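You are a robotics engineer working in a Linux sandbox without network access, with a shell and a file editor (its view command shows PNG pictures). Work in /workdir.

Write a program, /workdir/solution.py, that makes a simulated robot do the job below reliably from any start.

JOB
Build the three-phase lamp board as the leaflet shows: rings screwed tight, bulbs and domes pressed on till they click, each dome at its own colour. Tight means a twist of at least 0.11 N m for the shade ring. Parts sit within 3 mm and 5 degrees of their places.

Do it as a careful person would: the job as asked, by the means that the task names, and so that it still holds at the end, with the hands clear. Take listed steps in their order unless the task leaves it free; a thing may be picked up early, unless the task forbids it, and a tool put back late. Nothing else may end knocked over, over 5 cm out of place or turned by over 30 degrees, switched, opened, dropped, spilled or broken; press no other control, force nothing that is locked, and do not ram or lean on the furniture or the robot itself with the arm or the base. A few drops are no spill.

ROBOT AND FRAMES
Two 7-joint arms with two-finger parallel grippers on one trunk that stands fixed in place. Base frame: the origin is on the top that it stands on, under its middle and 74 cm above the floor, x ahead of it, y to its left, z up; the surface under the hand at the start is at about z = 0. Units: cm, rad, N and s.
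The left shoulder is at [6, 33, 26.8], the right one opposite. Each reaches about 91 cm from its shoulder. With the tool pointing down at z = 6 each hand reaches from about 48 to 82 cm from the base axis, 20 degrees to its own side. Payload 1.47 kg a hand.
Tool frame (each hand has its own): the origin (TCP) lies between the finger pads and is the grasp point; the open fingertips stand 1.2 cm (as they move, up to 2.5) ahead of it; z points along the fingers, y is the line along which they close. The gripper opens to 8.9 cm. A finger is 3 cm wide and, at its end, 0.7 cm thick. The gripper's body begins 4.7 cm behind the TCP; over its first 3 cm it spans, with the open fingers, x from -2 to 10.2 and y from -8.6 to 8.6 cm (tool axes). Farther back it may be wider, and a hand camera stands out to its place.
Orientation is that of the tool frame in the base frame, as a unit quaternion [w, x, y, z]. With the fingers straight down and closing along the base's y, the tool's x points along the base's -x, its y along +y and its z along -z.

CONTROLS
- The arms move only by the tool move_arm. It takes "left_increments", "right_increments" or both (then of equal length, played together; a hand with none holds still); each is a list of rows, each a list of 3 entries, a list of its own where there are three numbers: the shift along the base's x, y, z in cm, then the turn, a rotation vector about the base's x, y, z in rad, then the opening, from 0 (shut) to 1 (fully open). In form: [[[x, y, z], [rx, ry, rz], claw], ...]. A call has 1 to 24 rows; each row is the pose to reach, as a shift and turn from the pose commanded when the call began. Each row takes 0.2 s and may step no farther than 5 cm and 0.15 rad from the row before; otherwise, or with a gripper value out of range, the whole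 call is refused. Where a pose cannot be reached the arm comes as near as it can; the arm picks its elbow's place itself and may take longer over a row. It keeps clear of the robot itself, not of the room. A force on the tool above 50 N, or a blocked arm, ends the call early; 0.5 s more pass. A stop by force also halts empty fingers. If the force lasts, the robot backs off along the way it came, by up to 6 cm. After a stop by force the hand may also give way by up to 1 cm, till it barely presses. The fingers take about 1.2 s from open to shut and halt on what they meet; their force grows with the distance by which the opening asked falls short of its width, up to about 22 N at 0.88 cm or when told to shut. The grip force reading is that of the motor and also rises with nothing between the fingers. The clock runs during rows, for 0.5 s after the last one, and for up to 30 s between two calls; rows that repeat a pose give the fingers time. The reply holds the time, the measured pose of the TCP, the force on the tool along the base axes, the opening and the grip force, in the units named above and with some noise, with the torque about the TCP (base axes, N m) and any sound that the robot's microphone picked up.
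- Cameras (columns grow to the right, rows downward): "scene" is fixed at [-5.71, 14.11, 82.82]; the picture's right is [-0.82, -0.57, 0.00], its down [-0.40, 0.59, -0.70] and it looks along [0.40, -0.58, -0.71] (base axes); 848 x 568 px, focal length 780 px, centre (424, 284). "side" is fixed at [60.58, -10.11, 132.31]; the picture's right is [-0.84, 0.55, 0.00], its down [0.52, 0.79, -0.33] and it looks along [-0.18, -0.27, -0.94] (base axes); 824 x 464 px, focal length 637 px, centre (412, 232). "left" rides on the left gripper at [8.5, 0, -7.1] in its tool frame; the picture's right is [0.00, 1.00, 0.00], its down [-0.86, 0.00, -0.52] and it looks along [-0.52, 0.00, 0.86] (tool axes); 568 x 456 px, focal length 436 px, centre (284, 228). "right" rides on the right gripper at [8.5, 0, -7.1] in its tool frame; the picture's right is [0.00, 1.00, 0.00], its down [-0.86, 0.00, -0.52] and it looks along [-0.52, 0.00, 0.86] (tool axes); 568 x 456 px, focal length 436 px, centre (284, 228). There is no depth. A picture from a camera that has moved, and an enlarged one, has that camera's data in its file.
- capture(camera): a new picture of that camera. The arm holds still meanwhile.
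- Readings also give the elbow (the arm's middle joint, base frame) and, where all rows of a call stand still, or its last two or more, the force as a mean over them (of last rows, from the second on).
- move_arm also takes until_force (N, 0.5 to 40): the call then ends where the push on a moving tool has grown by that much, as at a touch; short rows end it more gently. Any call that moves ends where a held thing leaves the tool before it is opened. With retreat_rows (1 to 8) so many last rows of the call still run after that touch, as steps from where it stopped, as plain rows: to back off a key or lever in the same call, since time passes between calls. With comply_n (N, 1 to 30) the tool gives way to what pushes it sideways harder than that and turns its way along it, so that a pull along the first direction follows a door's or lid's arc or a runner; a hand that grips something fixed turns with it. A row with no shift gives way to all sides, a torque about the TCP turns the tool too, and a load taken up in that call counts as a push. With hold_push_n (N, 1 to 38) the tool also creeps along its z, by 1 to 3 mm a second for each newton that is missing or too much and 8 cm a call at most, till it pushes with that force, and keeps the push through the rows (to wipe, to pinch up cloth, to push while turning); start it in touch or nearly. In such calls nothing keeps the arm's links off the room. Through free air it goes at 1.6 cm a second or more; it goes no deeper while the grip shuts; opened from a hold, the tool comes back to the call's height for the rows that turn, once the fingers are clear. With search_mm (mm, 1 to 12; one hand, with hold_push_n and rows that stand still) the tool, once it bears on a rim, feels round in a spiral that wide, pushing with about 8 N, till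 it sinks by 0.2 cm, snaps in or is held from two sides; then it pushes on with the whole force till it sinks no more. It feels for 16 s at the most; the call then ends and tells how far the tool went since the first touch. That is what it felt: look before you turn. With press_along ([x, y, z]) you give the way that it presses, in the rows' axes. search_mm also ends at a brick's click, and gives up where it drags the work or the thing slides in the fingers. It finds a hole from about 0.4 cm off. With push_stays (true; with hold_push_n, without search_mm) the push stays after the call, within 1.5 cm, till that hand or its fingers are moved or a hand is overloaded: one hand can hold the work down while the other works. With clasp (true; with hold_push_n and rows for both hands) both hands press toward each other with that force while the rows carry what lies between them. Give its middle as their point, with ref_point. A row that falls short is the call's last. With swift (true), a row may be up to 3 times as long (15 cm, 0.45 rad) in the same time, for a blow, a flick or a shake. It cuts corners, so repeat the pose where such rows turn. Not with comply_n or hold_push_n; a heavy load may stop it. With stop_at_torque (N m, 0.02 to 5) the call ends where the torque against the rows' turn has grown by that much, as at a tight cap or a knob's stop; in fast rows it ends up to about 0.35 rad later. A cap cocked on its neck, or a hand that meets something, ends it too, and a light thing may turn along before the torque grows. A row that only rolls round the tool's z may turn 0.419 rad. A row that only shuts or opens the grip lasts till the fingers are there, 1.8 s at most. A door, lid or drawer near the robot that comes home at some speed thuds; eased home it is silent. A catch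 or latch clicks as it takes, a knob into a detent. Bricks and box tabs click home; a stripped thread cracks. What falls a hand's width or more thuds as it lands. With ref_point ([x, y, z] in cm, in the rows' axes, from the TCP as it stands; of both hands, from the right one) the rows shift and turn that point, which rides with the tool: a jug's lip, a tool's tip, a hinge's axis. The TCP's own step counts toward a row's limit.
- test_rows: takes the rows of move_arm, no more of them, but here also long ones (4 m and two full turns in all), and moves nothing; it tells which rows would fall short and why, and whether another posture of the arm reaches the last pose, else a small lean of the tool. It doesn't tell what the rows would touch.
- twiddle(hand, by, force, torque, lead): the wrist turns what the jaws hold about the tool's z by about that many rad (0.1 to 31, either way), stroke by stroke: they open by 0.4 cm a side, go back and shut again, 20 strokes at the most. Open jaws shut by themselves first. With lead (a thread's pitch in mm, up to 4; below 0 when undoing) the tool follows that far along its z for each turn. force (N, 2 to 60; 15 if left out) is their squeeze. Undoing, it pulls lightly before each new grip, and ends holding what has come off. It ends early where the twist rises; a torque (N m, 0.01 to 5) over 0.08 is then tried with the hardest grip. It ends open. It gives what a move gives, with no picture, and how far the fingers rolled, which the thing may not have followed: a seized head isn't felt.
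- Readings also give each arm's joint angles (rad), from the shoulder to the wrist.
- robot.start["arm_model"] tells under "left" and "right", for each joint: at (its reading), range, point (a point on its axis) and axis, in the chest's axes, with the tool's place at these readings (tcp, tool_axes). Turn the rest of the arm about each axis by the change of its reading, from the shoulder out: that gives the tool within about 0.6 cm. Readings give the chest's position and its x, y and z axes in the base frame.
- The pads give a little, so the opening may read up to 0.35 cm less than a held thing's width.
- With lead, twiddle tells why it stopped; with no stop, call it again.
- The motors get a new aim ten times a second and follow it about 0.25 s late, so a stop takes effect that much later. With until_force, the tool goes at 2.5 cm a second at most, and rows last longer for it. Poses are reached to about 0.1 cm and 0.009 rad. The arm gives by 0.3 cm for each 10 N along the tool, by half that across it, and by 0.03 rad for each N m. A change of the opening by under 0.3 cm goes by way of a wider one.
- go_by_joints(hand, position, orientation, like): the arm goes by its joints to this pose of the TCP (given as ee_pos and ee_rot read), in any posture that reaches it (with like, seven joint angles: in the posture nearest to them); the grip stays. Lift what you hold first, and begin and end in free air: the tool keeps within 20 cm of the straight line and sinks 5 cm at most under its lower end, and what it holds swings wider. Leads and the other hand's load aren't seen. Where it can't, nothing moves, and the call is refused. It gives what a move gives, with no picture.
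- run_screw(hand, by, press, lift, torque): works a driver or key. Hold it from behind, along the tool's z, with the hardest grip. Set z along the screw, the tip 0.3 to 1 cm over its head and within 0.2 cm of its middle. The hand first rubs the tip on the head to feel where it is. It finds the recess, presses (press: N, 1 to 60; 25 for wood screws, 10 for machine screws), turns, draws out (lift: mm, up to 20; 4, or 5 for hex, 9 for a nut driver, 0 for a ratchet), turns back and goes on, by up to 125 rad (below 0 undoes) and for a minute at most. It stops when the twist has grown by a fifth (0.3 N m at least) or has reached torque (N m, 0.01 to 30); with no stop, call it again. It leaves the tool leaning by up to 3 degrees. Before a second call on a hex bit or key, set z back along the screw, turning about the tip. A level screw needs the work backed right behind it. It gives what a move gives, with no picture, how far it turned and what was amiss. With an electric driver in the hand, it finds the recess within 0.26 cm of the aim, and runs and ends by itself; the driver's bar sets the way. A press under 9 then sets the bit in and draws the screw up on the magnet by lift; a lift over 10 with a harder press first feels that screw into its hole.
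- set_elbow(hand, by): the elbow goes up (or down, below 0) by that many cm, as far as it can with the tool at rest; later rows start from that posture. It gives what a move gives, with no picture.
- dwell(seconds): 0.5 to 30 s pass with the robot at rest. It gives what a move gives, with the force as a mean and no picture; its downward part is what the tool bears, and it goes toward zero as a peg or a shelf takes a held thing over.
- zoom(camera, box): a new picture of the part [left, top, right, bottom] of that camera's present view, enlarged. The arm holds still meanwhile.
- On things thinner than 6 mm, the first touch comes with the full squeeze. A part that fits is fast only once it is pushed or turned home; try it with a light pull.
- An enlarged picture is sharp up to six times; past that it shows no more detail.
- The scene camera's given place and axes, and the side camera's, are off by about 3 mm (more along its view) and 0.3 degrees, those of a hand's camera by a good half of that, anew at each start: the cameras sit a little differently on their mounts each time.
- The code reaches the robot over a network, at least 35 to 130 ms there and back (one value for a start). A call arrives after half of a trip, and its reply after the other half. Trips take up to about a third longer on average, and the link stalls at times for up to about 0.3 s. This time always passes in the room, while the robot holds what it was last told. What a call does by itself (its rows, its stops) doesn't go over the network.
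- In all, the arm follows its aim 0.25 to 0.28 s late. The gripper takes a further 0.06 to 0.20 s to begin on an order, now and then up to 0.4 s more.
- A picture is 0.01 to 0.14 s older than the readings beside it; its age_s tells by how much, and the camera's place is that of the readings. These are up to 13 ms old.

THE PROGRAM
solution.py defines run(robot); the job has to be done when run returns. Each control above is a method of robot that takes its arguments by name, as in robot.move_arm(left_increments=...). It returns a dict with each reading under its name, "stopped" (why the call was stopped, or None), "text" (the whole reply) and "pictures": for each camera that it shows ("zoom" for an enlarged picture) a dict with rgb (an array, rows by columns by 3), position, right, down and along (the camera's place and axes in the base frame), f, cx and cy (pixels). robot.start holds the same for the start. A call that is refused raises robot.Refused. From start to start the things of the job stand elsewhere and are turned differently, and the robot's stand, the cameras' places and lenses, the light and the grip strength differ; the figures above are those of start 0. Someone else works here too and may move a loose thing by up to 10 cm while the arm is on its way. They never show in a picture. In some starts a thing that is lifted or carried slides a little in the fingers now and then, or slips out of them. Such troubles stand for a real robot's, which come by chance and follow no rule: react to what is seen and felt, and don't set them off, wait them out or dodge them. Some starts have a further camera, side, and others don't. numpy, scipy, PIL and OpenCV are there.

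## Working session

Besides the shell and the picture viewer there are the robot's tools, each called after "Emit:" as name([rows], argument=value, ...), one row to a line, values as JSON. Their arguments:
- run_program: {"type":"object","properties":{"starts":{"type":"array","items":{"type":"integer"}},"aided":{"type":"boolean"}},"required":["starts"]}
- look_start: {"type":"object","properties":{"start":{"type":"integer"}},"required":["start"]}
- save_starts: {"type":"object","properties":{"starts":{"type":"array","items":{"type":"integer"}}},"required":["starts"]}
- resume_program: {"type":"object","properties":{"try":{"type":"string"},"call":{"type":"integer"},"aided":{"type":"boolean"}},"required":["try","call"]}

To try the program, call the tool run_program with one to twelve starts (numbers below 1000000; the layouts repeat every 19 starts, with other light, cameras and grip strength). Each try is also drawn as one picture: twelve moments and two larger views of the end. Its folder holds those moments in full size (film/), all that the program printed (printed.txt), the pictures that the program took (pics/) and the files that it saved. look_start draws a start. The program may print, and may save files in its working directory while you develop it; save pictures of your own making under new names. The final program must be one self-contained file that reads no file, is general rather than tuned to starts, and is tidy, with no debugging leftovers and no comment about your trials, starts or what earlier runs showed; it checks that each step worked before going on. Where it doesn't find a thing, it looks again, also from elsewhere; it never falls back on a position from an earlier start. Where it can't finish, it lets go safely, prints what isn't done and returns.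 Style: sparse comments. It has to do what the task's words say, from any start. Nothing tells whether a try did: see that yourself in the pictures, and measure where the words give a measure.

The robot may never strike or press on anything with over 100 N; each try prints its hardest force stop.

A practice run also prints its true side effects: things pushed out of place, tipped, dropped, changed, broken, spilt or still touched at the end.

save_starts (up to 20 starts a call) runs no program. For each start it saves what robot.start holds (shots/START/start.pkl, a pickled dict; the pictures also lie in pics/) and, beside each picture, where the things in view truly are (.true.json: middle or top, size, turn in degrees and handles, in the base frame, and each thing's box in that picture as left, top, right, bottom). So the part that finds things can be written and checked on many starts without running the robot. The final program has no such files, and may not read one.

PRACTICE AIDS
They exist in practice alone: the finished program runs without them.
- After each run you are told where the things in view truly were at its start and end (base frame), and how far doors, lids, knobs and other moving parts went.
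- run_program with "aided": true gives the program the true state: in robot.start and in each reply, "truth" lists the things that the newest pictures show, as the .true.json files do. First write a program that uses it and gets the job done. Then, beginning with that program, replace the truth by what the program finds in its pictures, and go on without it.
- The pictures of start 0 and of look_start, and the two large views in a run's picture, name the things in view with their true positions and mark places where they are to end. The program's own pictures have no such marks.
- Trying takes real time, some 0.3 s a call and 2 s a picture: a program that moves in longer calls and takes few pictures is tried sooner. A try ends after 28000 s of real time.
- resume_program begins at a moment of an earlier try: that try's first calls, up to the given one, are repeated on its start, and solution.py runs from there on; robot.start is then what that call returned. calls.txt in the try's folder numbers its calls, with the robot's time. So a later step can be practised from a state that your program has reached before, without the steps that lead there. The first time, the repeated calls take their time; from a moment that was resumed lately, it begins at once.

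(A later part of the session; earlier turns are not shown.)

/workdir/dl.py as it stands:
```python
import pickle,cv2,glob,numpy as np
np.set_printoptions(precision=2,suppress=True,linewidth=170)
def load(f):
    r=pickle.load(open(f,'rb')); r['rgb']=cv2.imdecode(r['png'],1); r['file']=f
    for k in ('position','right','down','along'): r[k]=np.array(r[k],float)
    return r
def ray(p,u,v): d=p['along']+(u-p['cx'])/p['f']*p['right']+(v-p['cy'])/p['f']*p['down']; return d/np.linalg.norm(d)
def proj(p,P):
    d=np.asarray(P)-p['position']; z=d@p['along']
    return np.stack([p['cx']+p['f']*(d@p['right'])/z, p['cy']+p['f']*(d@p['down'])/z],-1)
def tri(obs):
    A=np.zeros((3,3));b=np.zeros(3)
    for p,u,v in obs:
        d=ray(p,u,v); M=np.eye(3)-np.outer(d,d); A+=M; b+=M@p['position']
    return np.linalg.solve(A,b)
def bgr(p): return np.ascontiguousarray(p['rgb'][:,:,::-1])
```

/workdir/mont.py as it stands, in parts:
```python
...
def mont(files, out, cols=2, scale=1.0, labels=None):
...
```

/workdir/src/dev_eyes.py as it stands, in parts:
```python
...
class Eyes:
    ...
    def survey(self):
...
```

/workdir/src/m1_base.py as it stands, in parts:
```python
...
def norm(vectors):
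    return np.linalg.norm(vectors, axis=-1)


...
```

View /workdir/v/a.png

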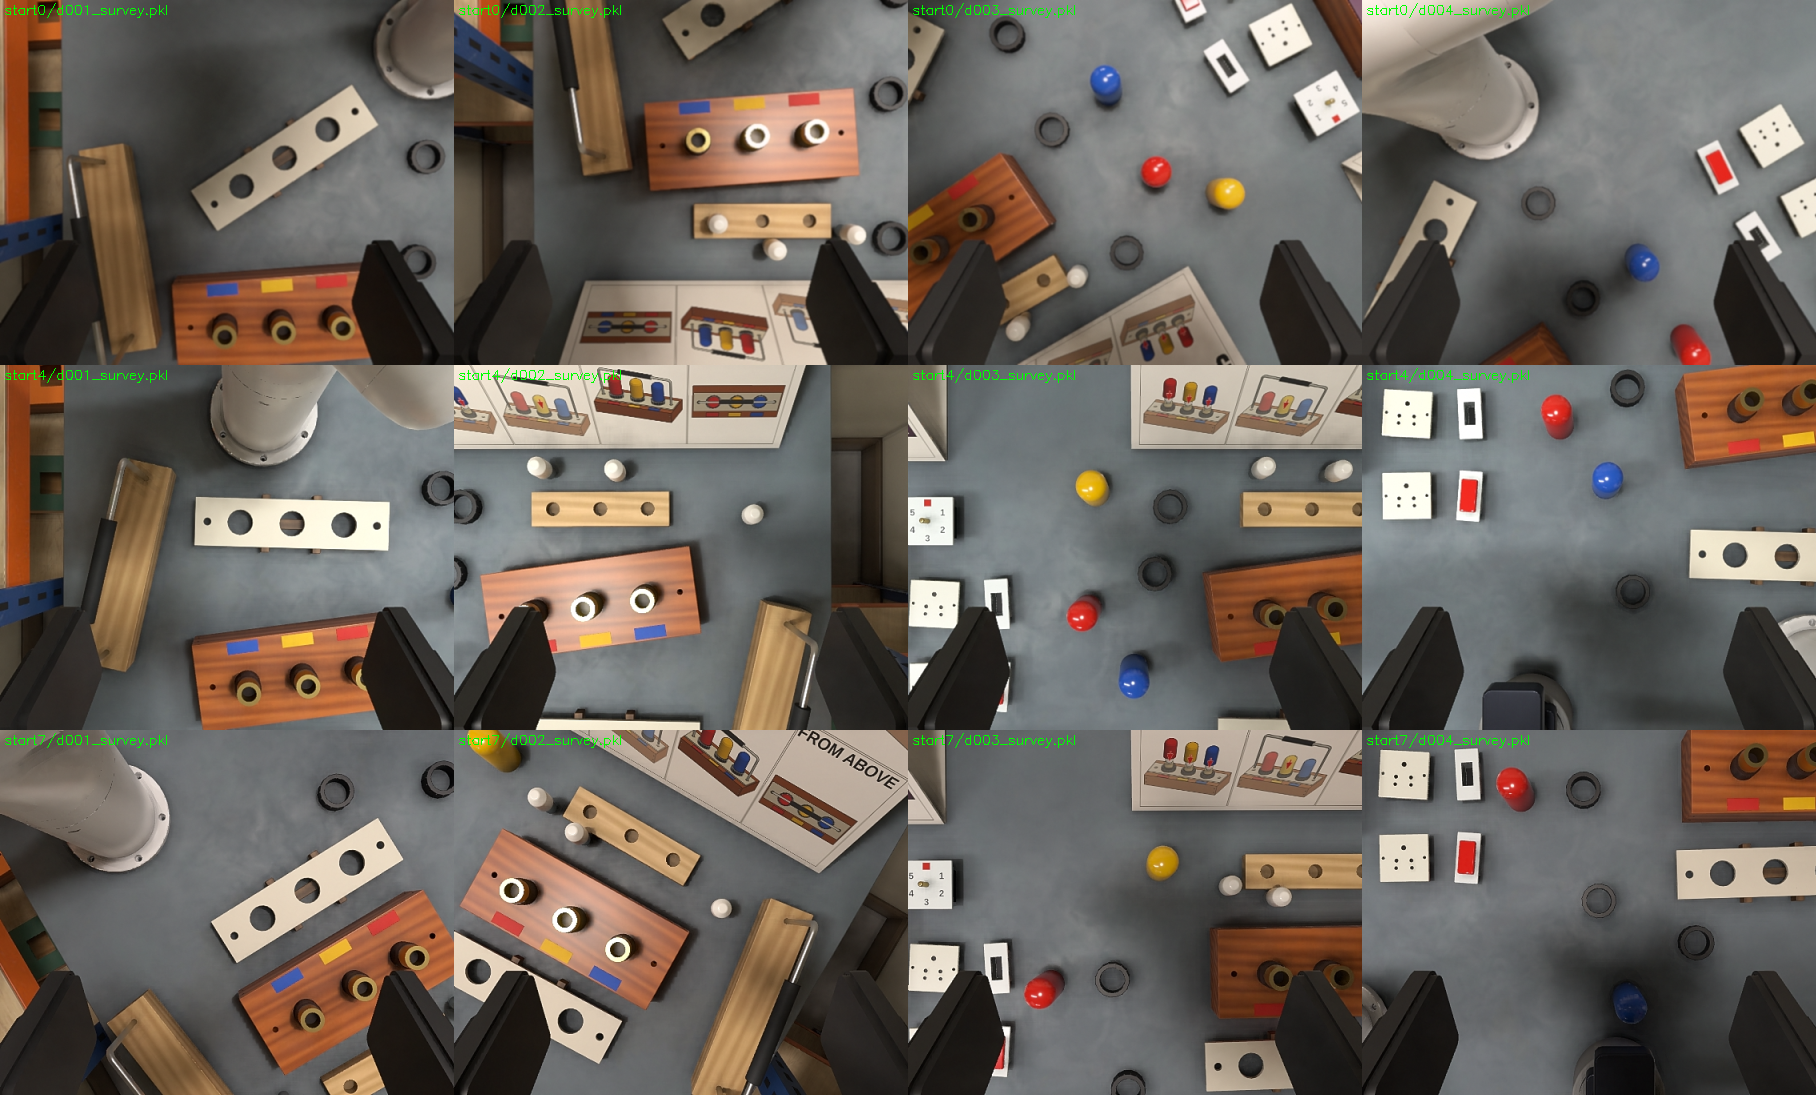

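View /workdir/v/b.png

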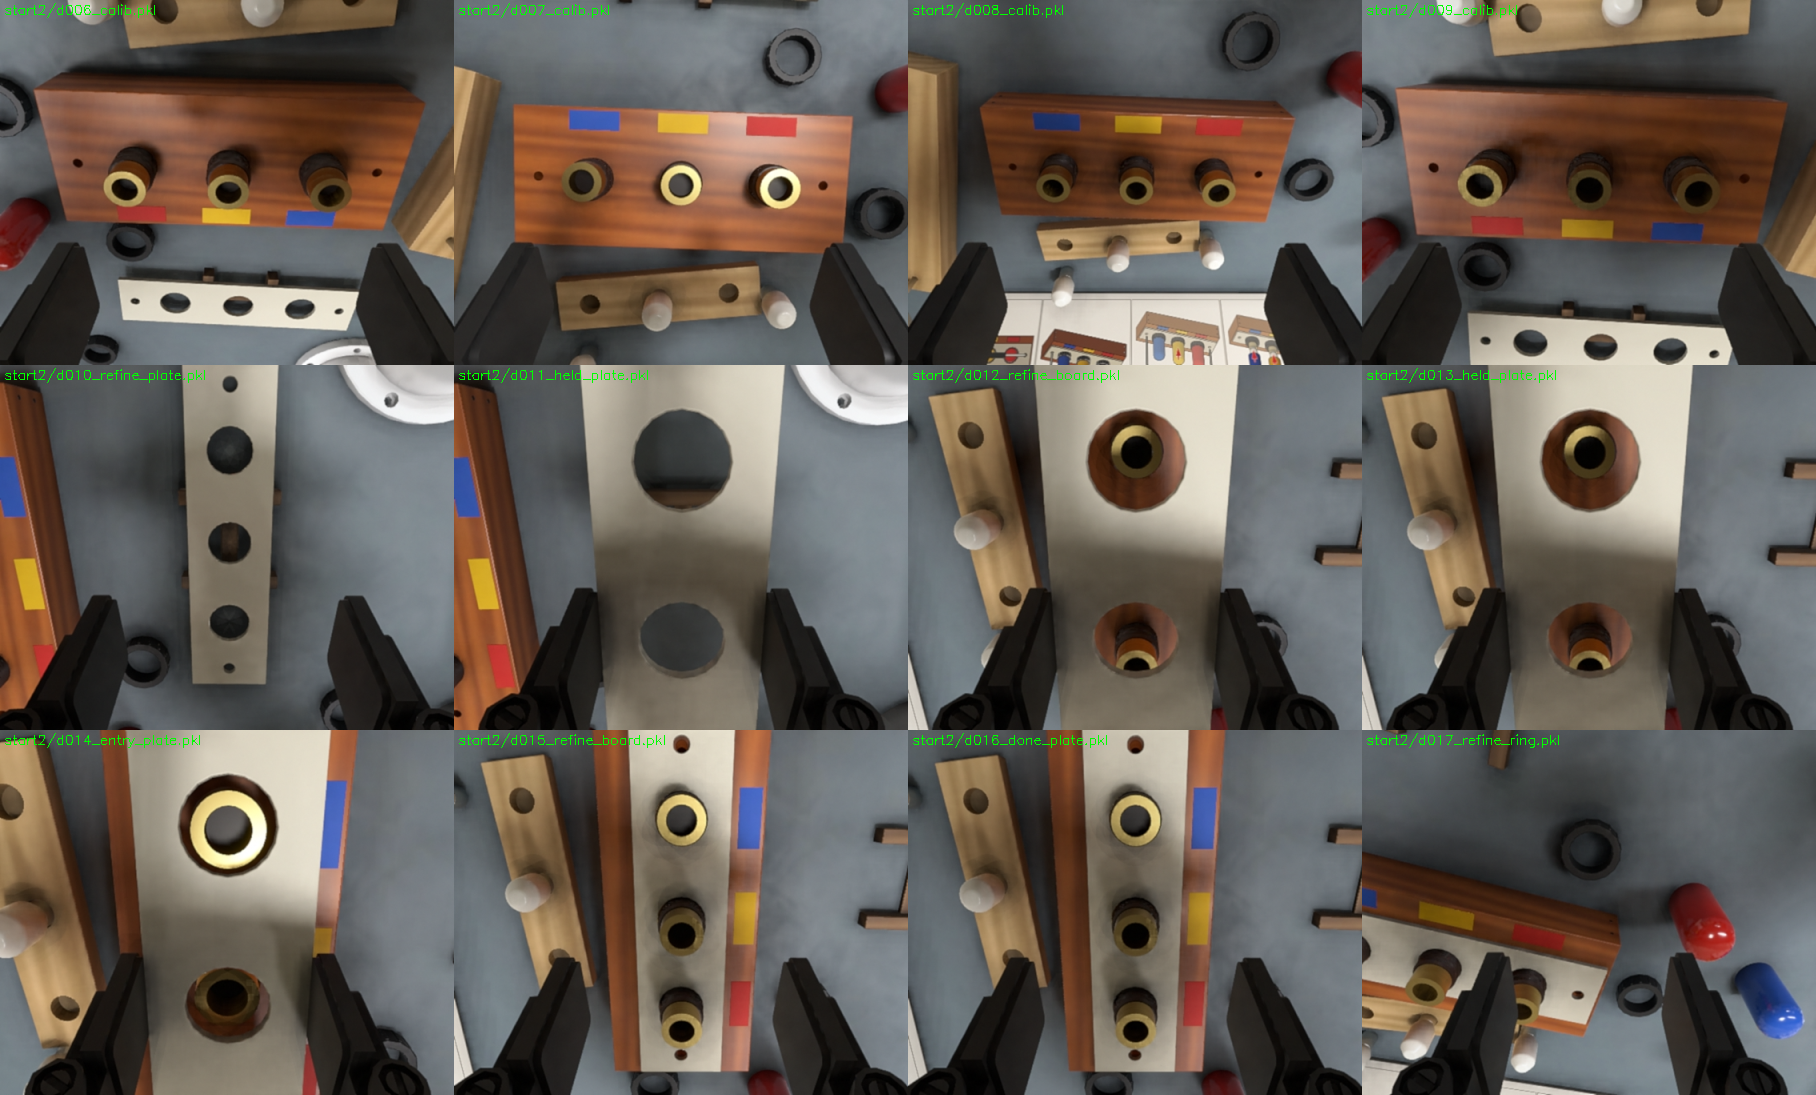

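```bash
cd /workdir && cat > t5.py <<'E'
from dl import *
import collections
RUNS=sorted(glob.glob('runs/023_start*'))+['runs/022_start3']
def rz(a): c,s=np.cos(a),np.sin(a); return np.array([[c,-s,0],[s,c,0],[0,0,1]])
def logs(rgb):
    l=np.log(cv2.GaussianBlur(rgb.astype(np.float32),(0,0),1)+8)
    return np.dstack([l[...,1],l[...,0]-l[...,1],l[...,2]-l[...,1]])
def mode(L):
    a=L[::3,::3].reshape(-1,3); a=a[a[:,0]>np.log(55)]
    c=np.array([-0.05,0.03])
    for r in (0.2,0.12,0.07,0.05):
        k=np.linalg.norm(a[:,1:]-c,axis=1)<r; c=np.median(a[k,1:],0)
    return np.r_[np.median(a[k,0]),c]
S=collections.defaultdict(list)
for run in RUNS:
    ps=[load(f) for f in sorted(glob.glob(run+'/d*survey.pkl'))[:4]]
    ms=[mode(logs(p['rgb'])) for p in ps]
    print(run[9:],np.array(ms).ravel())
    ref=np.median(ms,0)
    for p in ps:
        L=logs(p['rgb'])-ref
        for t in p['truth']:
            n=t['name']; c=np.array(t['centre']); top=c[2]+t['size'][2]/2; R=rz(np.radians(t['yaw']))
            pts={'lamp board':[(x,y,0) for x in (-9,-3,3,9) for y in (-2.3,2.3)],'front plate':[(x,y,0) for x in (-9,-3,3,9) for y in (-2,2)],'guard stand':[(x,y,0) for x in (-7,-3,3,7) for y in (-2,2)],
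             'shade ring':[(1.72*np.cos(a),1.72*np.sin(a),0) for a in range(6)],'push-in bulb':[(0.4*np.cos(a),.4*np.sin(a),-1) for a in range(6)]}.get(n)
            if 'dome' in n: pts=[(np.cos(a),np.sin(a),-1.7) for a in range(6)]
            if pts is None: continue
            if n=='lamp board': top=4
            P=np.array(pts)@R.T+[c[0],c[1],top]; uv=proj(p,P).astype(int)
            ok=(uv[:,0]>5)&(uv[:,0]<560)&(uv[:,1]>5)&(uv[:,1]<290)
            if ok.sum()>3: S[n].append(np.median(L[uv[ok,1],uv[ok,0]],0))
for n,v in S.items():
    v=np.array(v); print(n,len(v)); print(np.percentile(v,[0,5,50,95,100],axis=0).T)
E
python3 t5.py
```

```text
start0 [ 4.55 -0.   -0.02  4.66 -0.01 -0.02  4.86 -0.02 -0.    4.9  -0.02 -0.  ]
start1 [ 4.73 -0.03  0.02  4.46 -0.03  0.01  4.7  -0.04  0.02  4.68 -0.04  0.02]
start11 [ 4.67 -0.02  0.    4.52 -0.02 -0.    4.73 -0.03  0.    4.72 -0.03  0.  ]
start13 [ 4.67 -0.09  0.06  5.1   0.   -0.04  4.64 -0.1   0.06  4.66 -0.1   0.06]
start15 [ 4.83 -0.02  0.02  4.79 -0.02  0.01  4.83 -0.03  0.02  4.82 -0.03  0.02]
start16 [ 4.62 -0.05  0.01  4.51 -0.05  0.01  4.8  -0.06  0.02  4.77 -0.06  0.02]
start2 [ 4.58 -0.07  0.05  4.56 -0.07  0.05  4.64 -0.08  0.05  4.7  -0.07  0.06]
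start4 [ 4.87 -0.05  0.01  4.81 -0.05  0.01  4.8  -0.06  0.02  4.81 -0.06  0.02]
start5 [ 4.65 -0.03  0.01  4.54 -0.03  0.01  4.66 -0.04  0.01  4.68 -0.04  0.02]
start6 [ 4.72 -0.05  0.02  5.23  0.05 -0.08  4.75 -0.06  0.02  4.82 -0.06  0.02]
start7 [ 4.74 -0.02  0.01  4.68 -0.01  0.01  4.71 -0.02  0.01  4.72 -0.02  0.02]
start9 [ 4.71 -0.05  0.05  4.53 -0.05  0.05  4.66 -0.06  0.06  4.69 -0.05  0.06]
start3 [ 4.61 -0.03  0.01  4.58 -0.03  0.    4.7  -0.04  0.01  4.77 -0.04  0.01]
front plate 24
[[ 0.42  0.43  0.61  0.69  0.73]
 [ 0.07  0.08  0.1   0.1   0.1 ]
 [-0.14 -0.14 -0.12 -0.11 -0.09]]
shade ring 56
[[-1.37 -0.95 -0.49 -0.18 -0.04]
 [ 0.03  0.04  0.07  0.08  0.12]
 [-0.12 -0.06 -0.03 -0.01 -0.01]]
guard stand 8
[[-0.39 -0.38 -0.22 -0.09 -0.07]
 [ 0.21  0.24  0.29  0.31  0.31]
 [-0.44 -0.44 -0.41 -0.28 -0.21]]
lamp board 24
[[-0.33 -0.29 -0.1   0.32  0.33]
 [ 0.29  0.29  0.56  0.65  0.66]
 [-0.66 -0.65 -0.51 -0.17 -0.16]]
push-in bulb 55
[[ 0.37  0.43  0.61  0.72  0.75]
 [ 0.06  0.07  0.08  0.1   0.1 ]
 [-0.11 -0.1  -0.09 -0.07 -0.06]]
red lamp dome 13
[[-0.97 -0.93 -0.81 -0.64 -0.58]
 [ 1.31  1.33  1.43  1.52  1.55]
 [-0.26 -0.26 -0.22 -0.19 -0.18]]
yellow lamp dome 15
[[ 0.23  0.26  0.42  0.53  0.55]
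 [ 0.23  0.24  0.3   0.31  0.32]
 [-2.11 -2.11 -1.89 -1.29 -1.22]]
blue lamp dome 8
[[-0.68 -0.58 -0.18 -0.1  -0.09]
 [-0.53 -0.52 -0.49 -0.37 -0.35]
 [ 0.59  0.6   0.65  0.67  0.67]]
```

```bash
cd /workdir && python3 -c "
from dl import *; from mont import mont
import re
fs=[f for f in sorted(glob.glob('runs/023_start5/d*.pkl')) if re.search('refine_(ring|bulb|dome|bow)|held_|entry|done|tight',f)]
sel=[]
seen={}
for f in fs:
    t=f.split('/')[-1][5:]
    seen[t]=seen.get(t,0)+1
    if seen[t]==(4 if 'held' in t and 'bow' not in t else 2 if 'bow' not in t else 1) and 'plate' not in t: sel.append(f)
mont([bgr(load(f)) for f in sel],'v/a.png',5,0.68,[f[9:] for f in sel])
"
```

```text
(no output)
```

View /workdir/v/a.png

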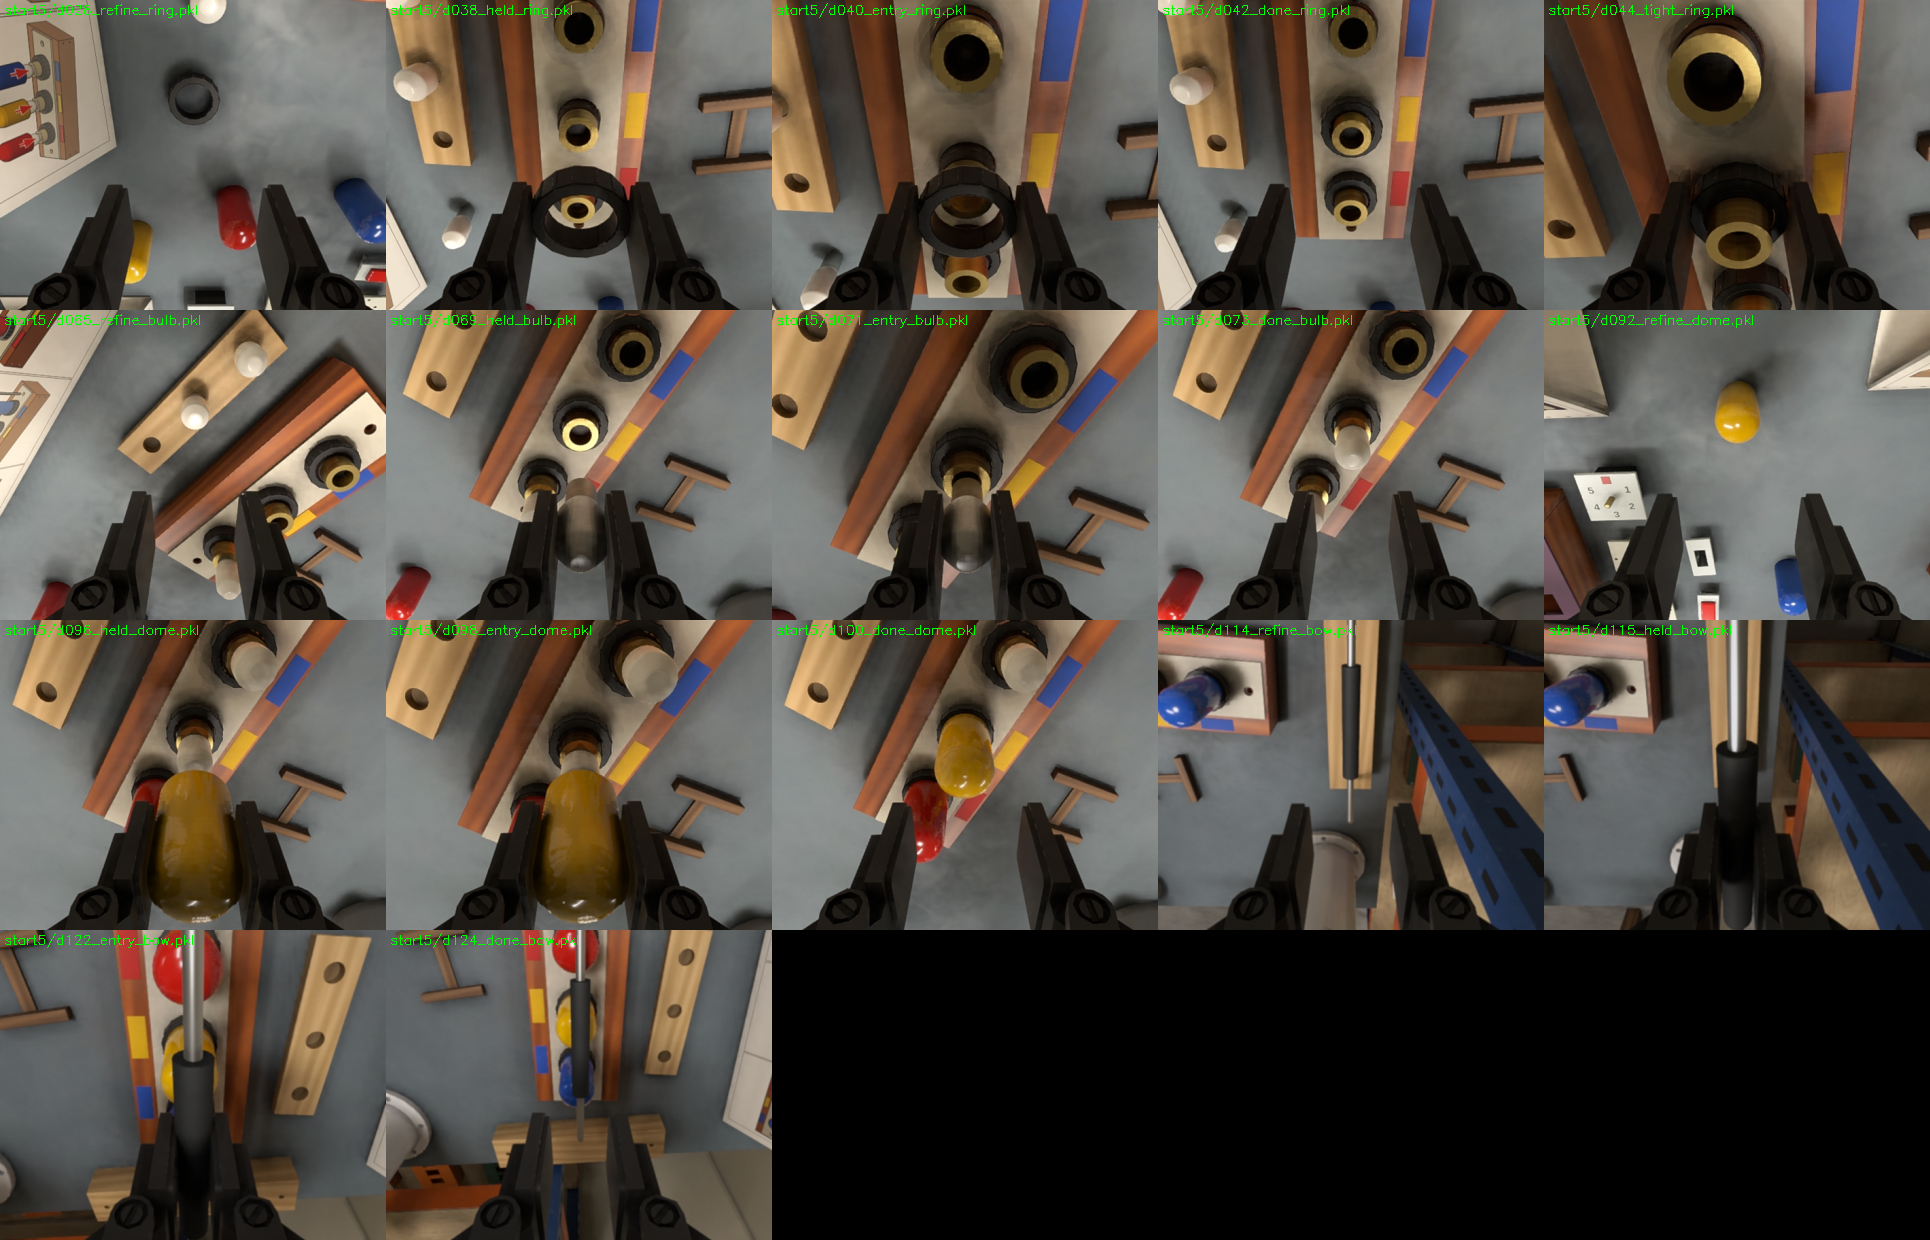

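```bash
cd /workdir && python3 -c "
from dl import *; from mont import mont
p=load('runs/023_start5/d006_calib.pkl'); print({k:v for k,v in p.items() if k not in('png','rgb','truth','hands')}); print(p['truth'][0]); print(p['hands'])
fs=sorted(glob.glob('runs/023_start[25]/d*heldz_bulb.pkl'))[:2]+sorted(glob.glob('runs/023_start[25]/d*heldz_dome.pkl'))[:2]+sorted(glob.glob('runs/023_start[25]/d*heldz_ring.pkl'))[:2]
p=load(fs[0]); print({k:v for k,v in p.items() if k not in('png','rgb','truth','hands')}, p['rgb'].shape)
mont([bgr(load(f)) for f in fs],'v/a.png',3,0.9,[f[9:] for f in fs])
"; grep -n "truth\|board" runs/023_start5/printed.txt | head -5; ls runs/0*/ | grep -i -v "^d[0-9]" | sort | uniq -c | sort -rn | head -30
```

```text
{'position': array([ 45.05, -16.28,  23.94]), 'right': array([-0., -1., -0.]), 'down': array([-0.86,  0.  ,  0.52]), 'along': array([-0.52,  0.  , -0.86]), 'f': 435.8, 'cx': 284.0, 'cy': 228.0, 'age_s': 0.027, 'camera': 'left', 'tag': 'calib', 'file': 'runs/023_start5/d006_calib.pkl'}
{'name': 'lamp board', 'centre': [34.4, -16.3, 3.5], 'size': [23.0, 9.6, 7.0], 'yaw': -93.0, 'tilt': 0, 'foot_top_z': [0.0, 7.0]}
{'left': (array([ 36.72, -16.23,  16.88]), array([[ 1.  , -0.  ,  0.  ],
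       [-0.  , -1.  ,  0.01],
       [-0.  , -0.01, -1.  ]]), 8.9, array([ 0.99,  0.42,  0.02,  1.65, -0.01,  1.07,  1.02])), 'right': (array([ 24.08, -33.04,  58.04]), array([[ 0.71, -0.71, -0.  ],
       [-0.71, -0.71, -0.  ],
       [-0.  ,  0.  , -1.  ]]), 8.89, array([-1.38, -0.72,  0.38,  1.36,  0.37,  2.43, -0.02]))}
{'position': array([ 44.33, -20.33,  25.18]), 'right': array([-0.99,  0.1 ,  0.  ]), 'down': array([0.09, 0.85, 0.51]), 'along': array([ 0.05,  0.51, -0.86]), 'f': 773.3, 'cx': 284.0, 'cy': 51.5, 'age_s': 0.028, 'camera': 'left', 'tag': 'heldz_bulb', 'guess': ('bulb', array([ 45.28, -11.82,  13.27]), array([[-0.1 ,  0.99,  0.  ],
       [-0.99, -0.1 ,  0.  ],
       [ 0.  , -0.  ,  1.  ]]), ''), 'file': 'runs/023_start2/d052_heldz_bulb.pkl'} (456, 568, 3)
1:  survey -42 [(-35.5, 6.5, 53.8), (21.5, 66.5, 53.8)] [('board', array([ 34.4, -16.3,   0. ])), ('plate', array([ 21.1, -12.5,   1.2])), ('bow', array([ 33.6 , -36.7 ,   0.45])), ('ring', array([22.8,  5.6,  0. ])), ('bulb', array([46.2, -4.8,  0. ])), ('dome', array([43.2 , 12.7 ,  0.05])), ('ring', array([33.7,  1.1,  0. ])), ('bulb', array([ 45.1, -19. ,   0.4])), ('dome', array([53.1 , 17.3 ,  0.05])), ('ring', array([47. ,  2.2,  0. ])), ('bulb', array([ 44.4, -24.5,   0.4])), ('dome', array([31.6 , 11.9 ,  0.05])), ('stand', array([ 33.6, -36.6,   0. ]))]
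33:  survey -42 [(-35.5, 6.5, 53.8), (21.5, 66.5, 53.8)] [('board', array([ 34.3, -16.2,   0. ])), ('plate', array([ 34.3, -16.2,   4. ])), ('ring', array([ 34.61, -10.21,   4.4 ])), ('bow', array([ 33.6 , -36.7 ,   0.45])), ('ring', array([22.8,  5.6,  0. ])), ('bulb', array([46.2, -4.8,  0. ])), ('dome', array([43.2 , 12.7 ,  0.05])), ('bulb', array([ 45.1, -19. ,   0.4])), ('dome', array([53.1 , 17.3 ,  0.05])), ('ring', array([40.8,  5.7,  0. ])), ('bulb', array([ 44.4, -24.5,   0.4])), ('dome', array([31.6 , 11.9 ,  0.05])), ('stand', array([ 33.6, -36.6,   0. ]))]
     32 solution.py
     32 printed.txt
     32 film.png
     32 film
     32 calls.txt
     32 
     31 pics
     16 swings.npy
      2 s_plate_over.png
      2 s_plate_over.pkl
      2 plate_over.png
      2 plate_over.pkl
      2 plate_grip.png
      2 plate_grip.pkl
      2 plate_done.png
      2 plate_done.pkl
      2 board2.png
      1 z2.png
      1 z2.pkl
      1 z1.png
      1 z1.pkl
      1 z0.png
      1 z0.pkl
      1 side5.png
      1 side5.pkl
      1 side4.png
      1 side4.pkl
      1 side3.png
      1 side3.pkl
      1 side2.png
```

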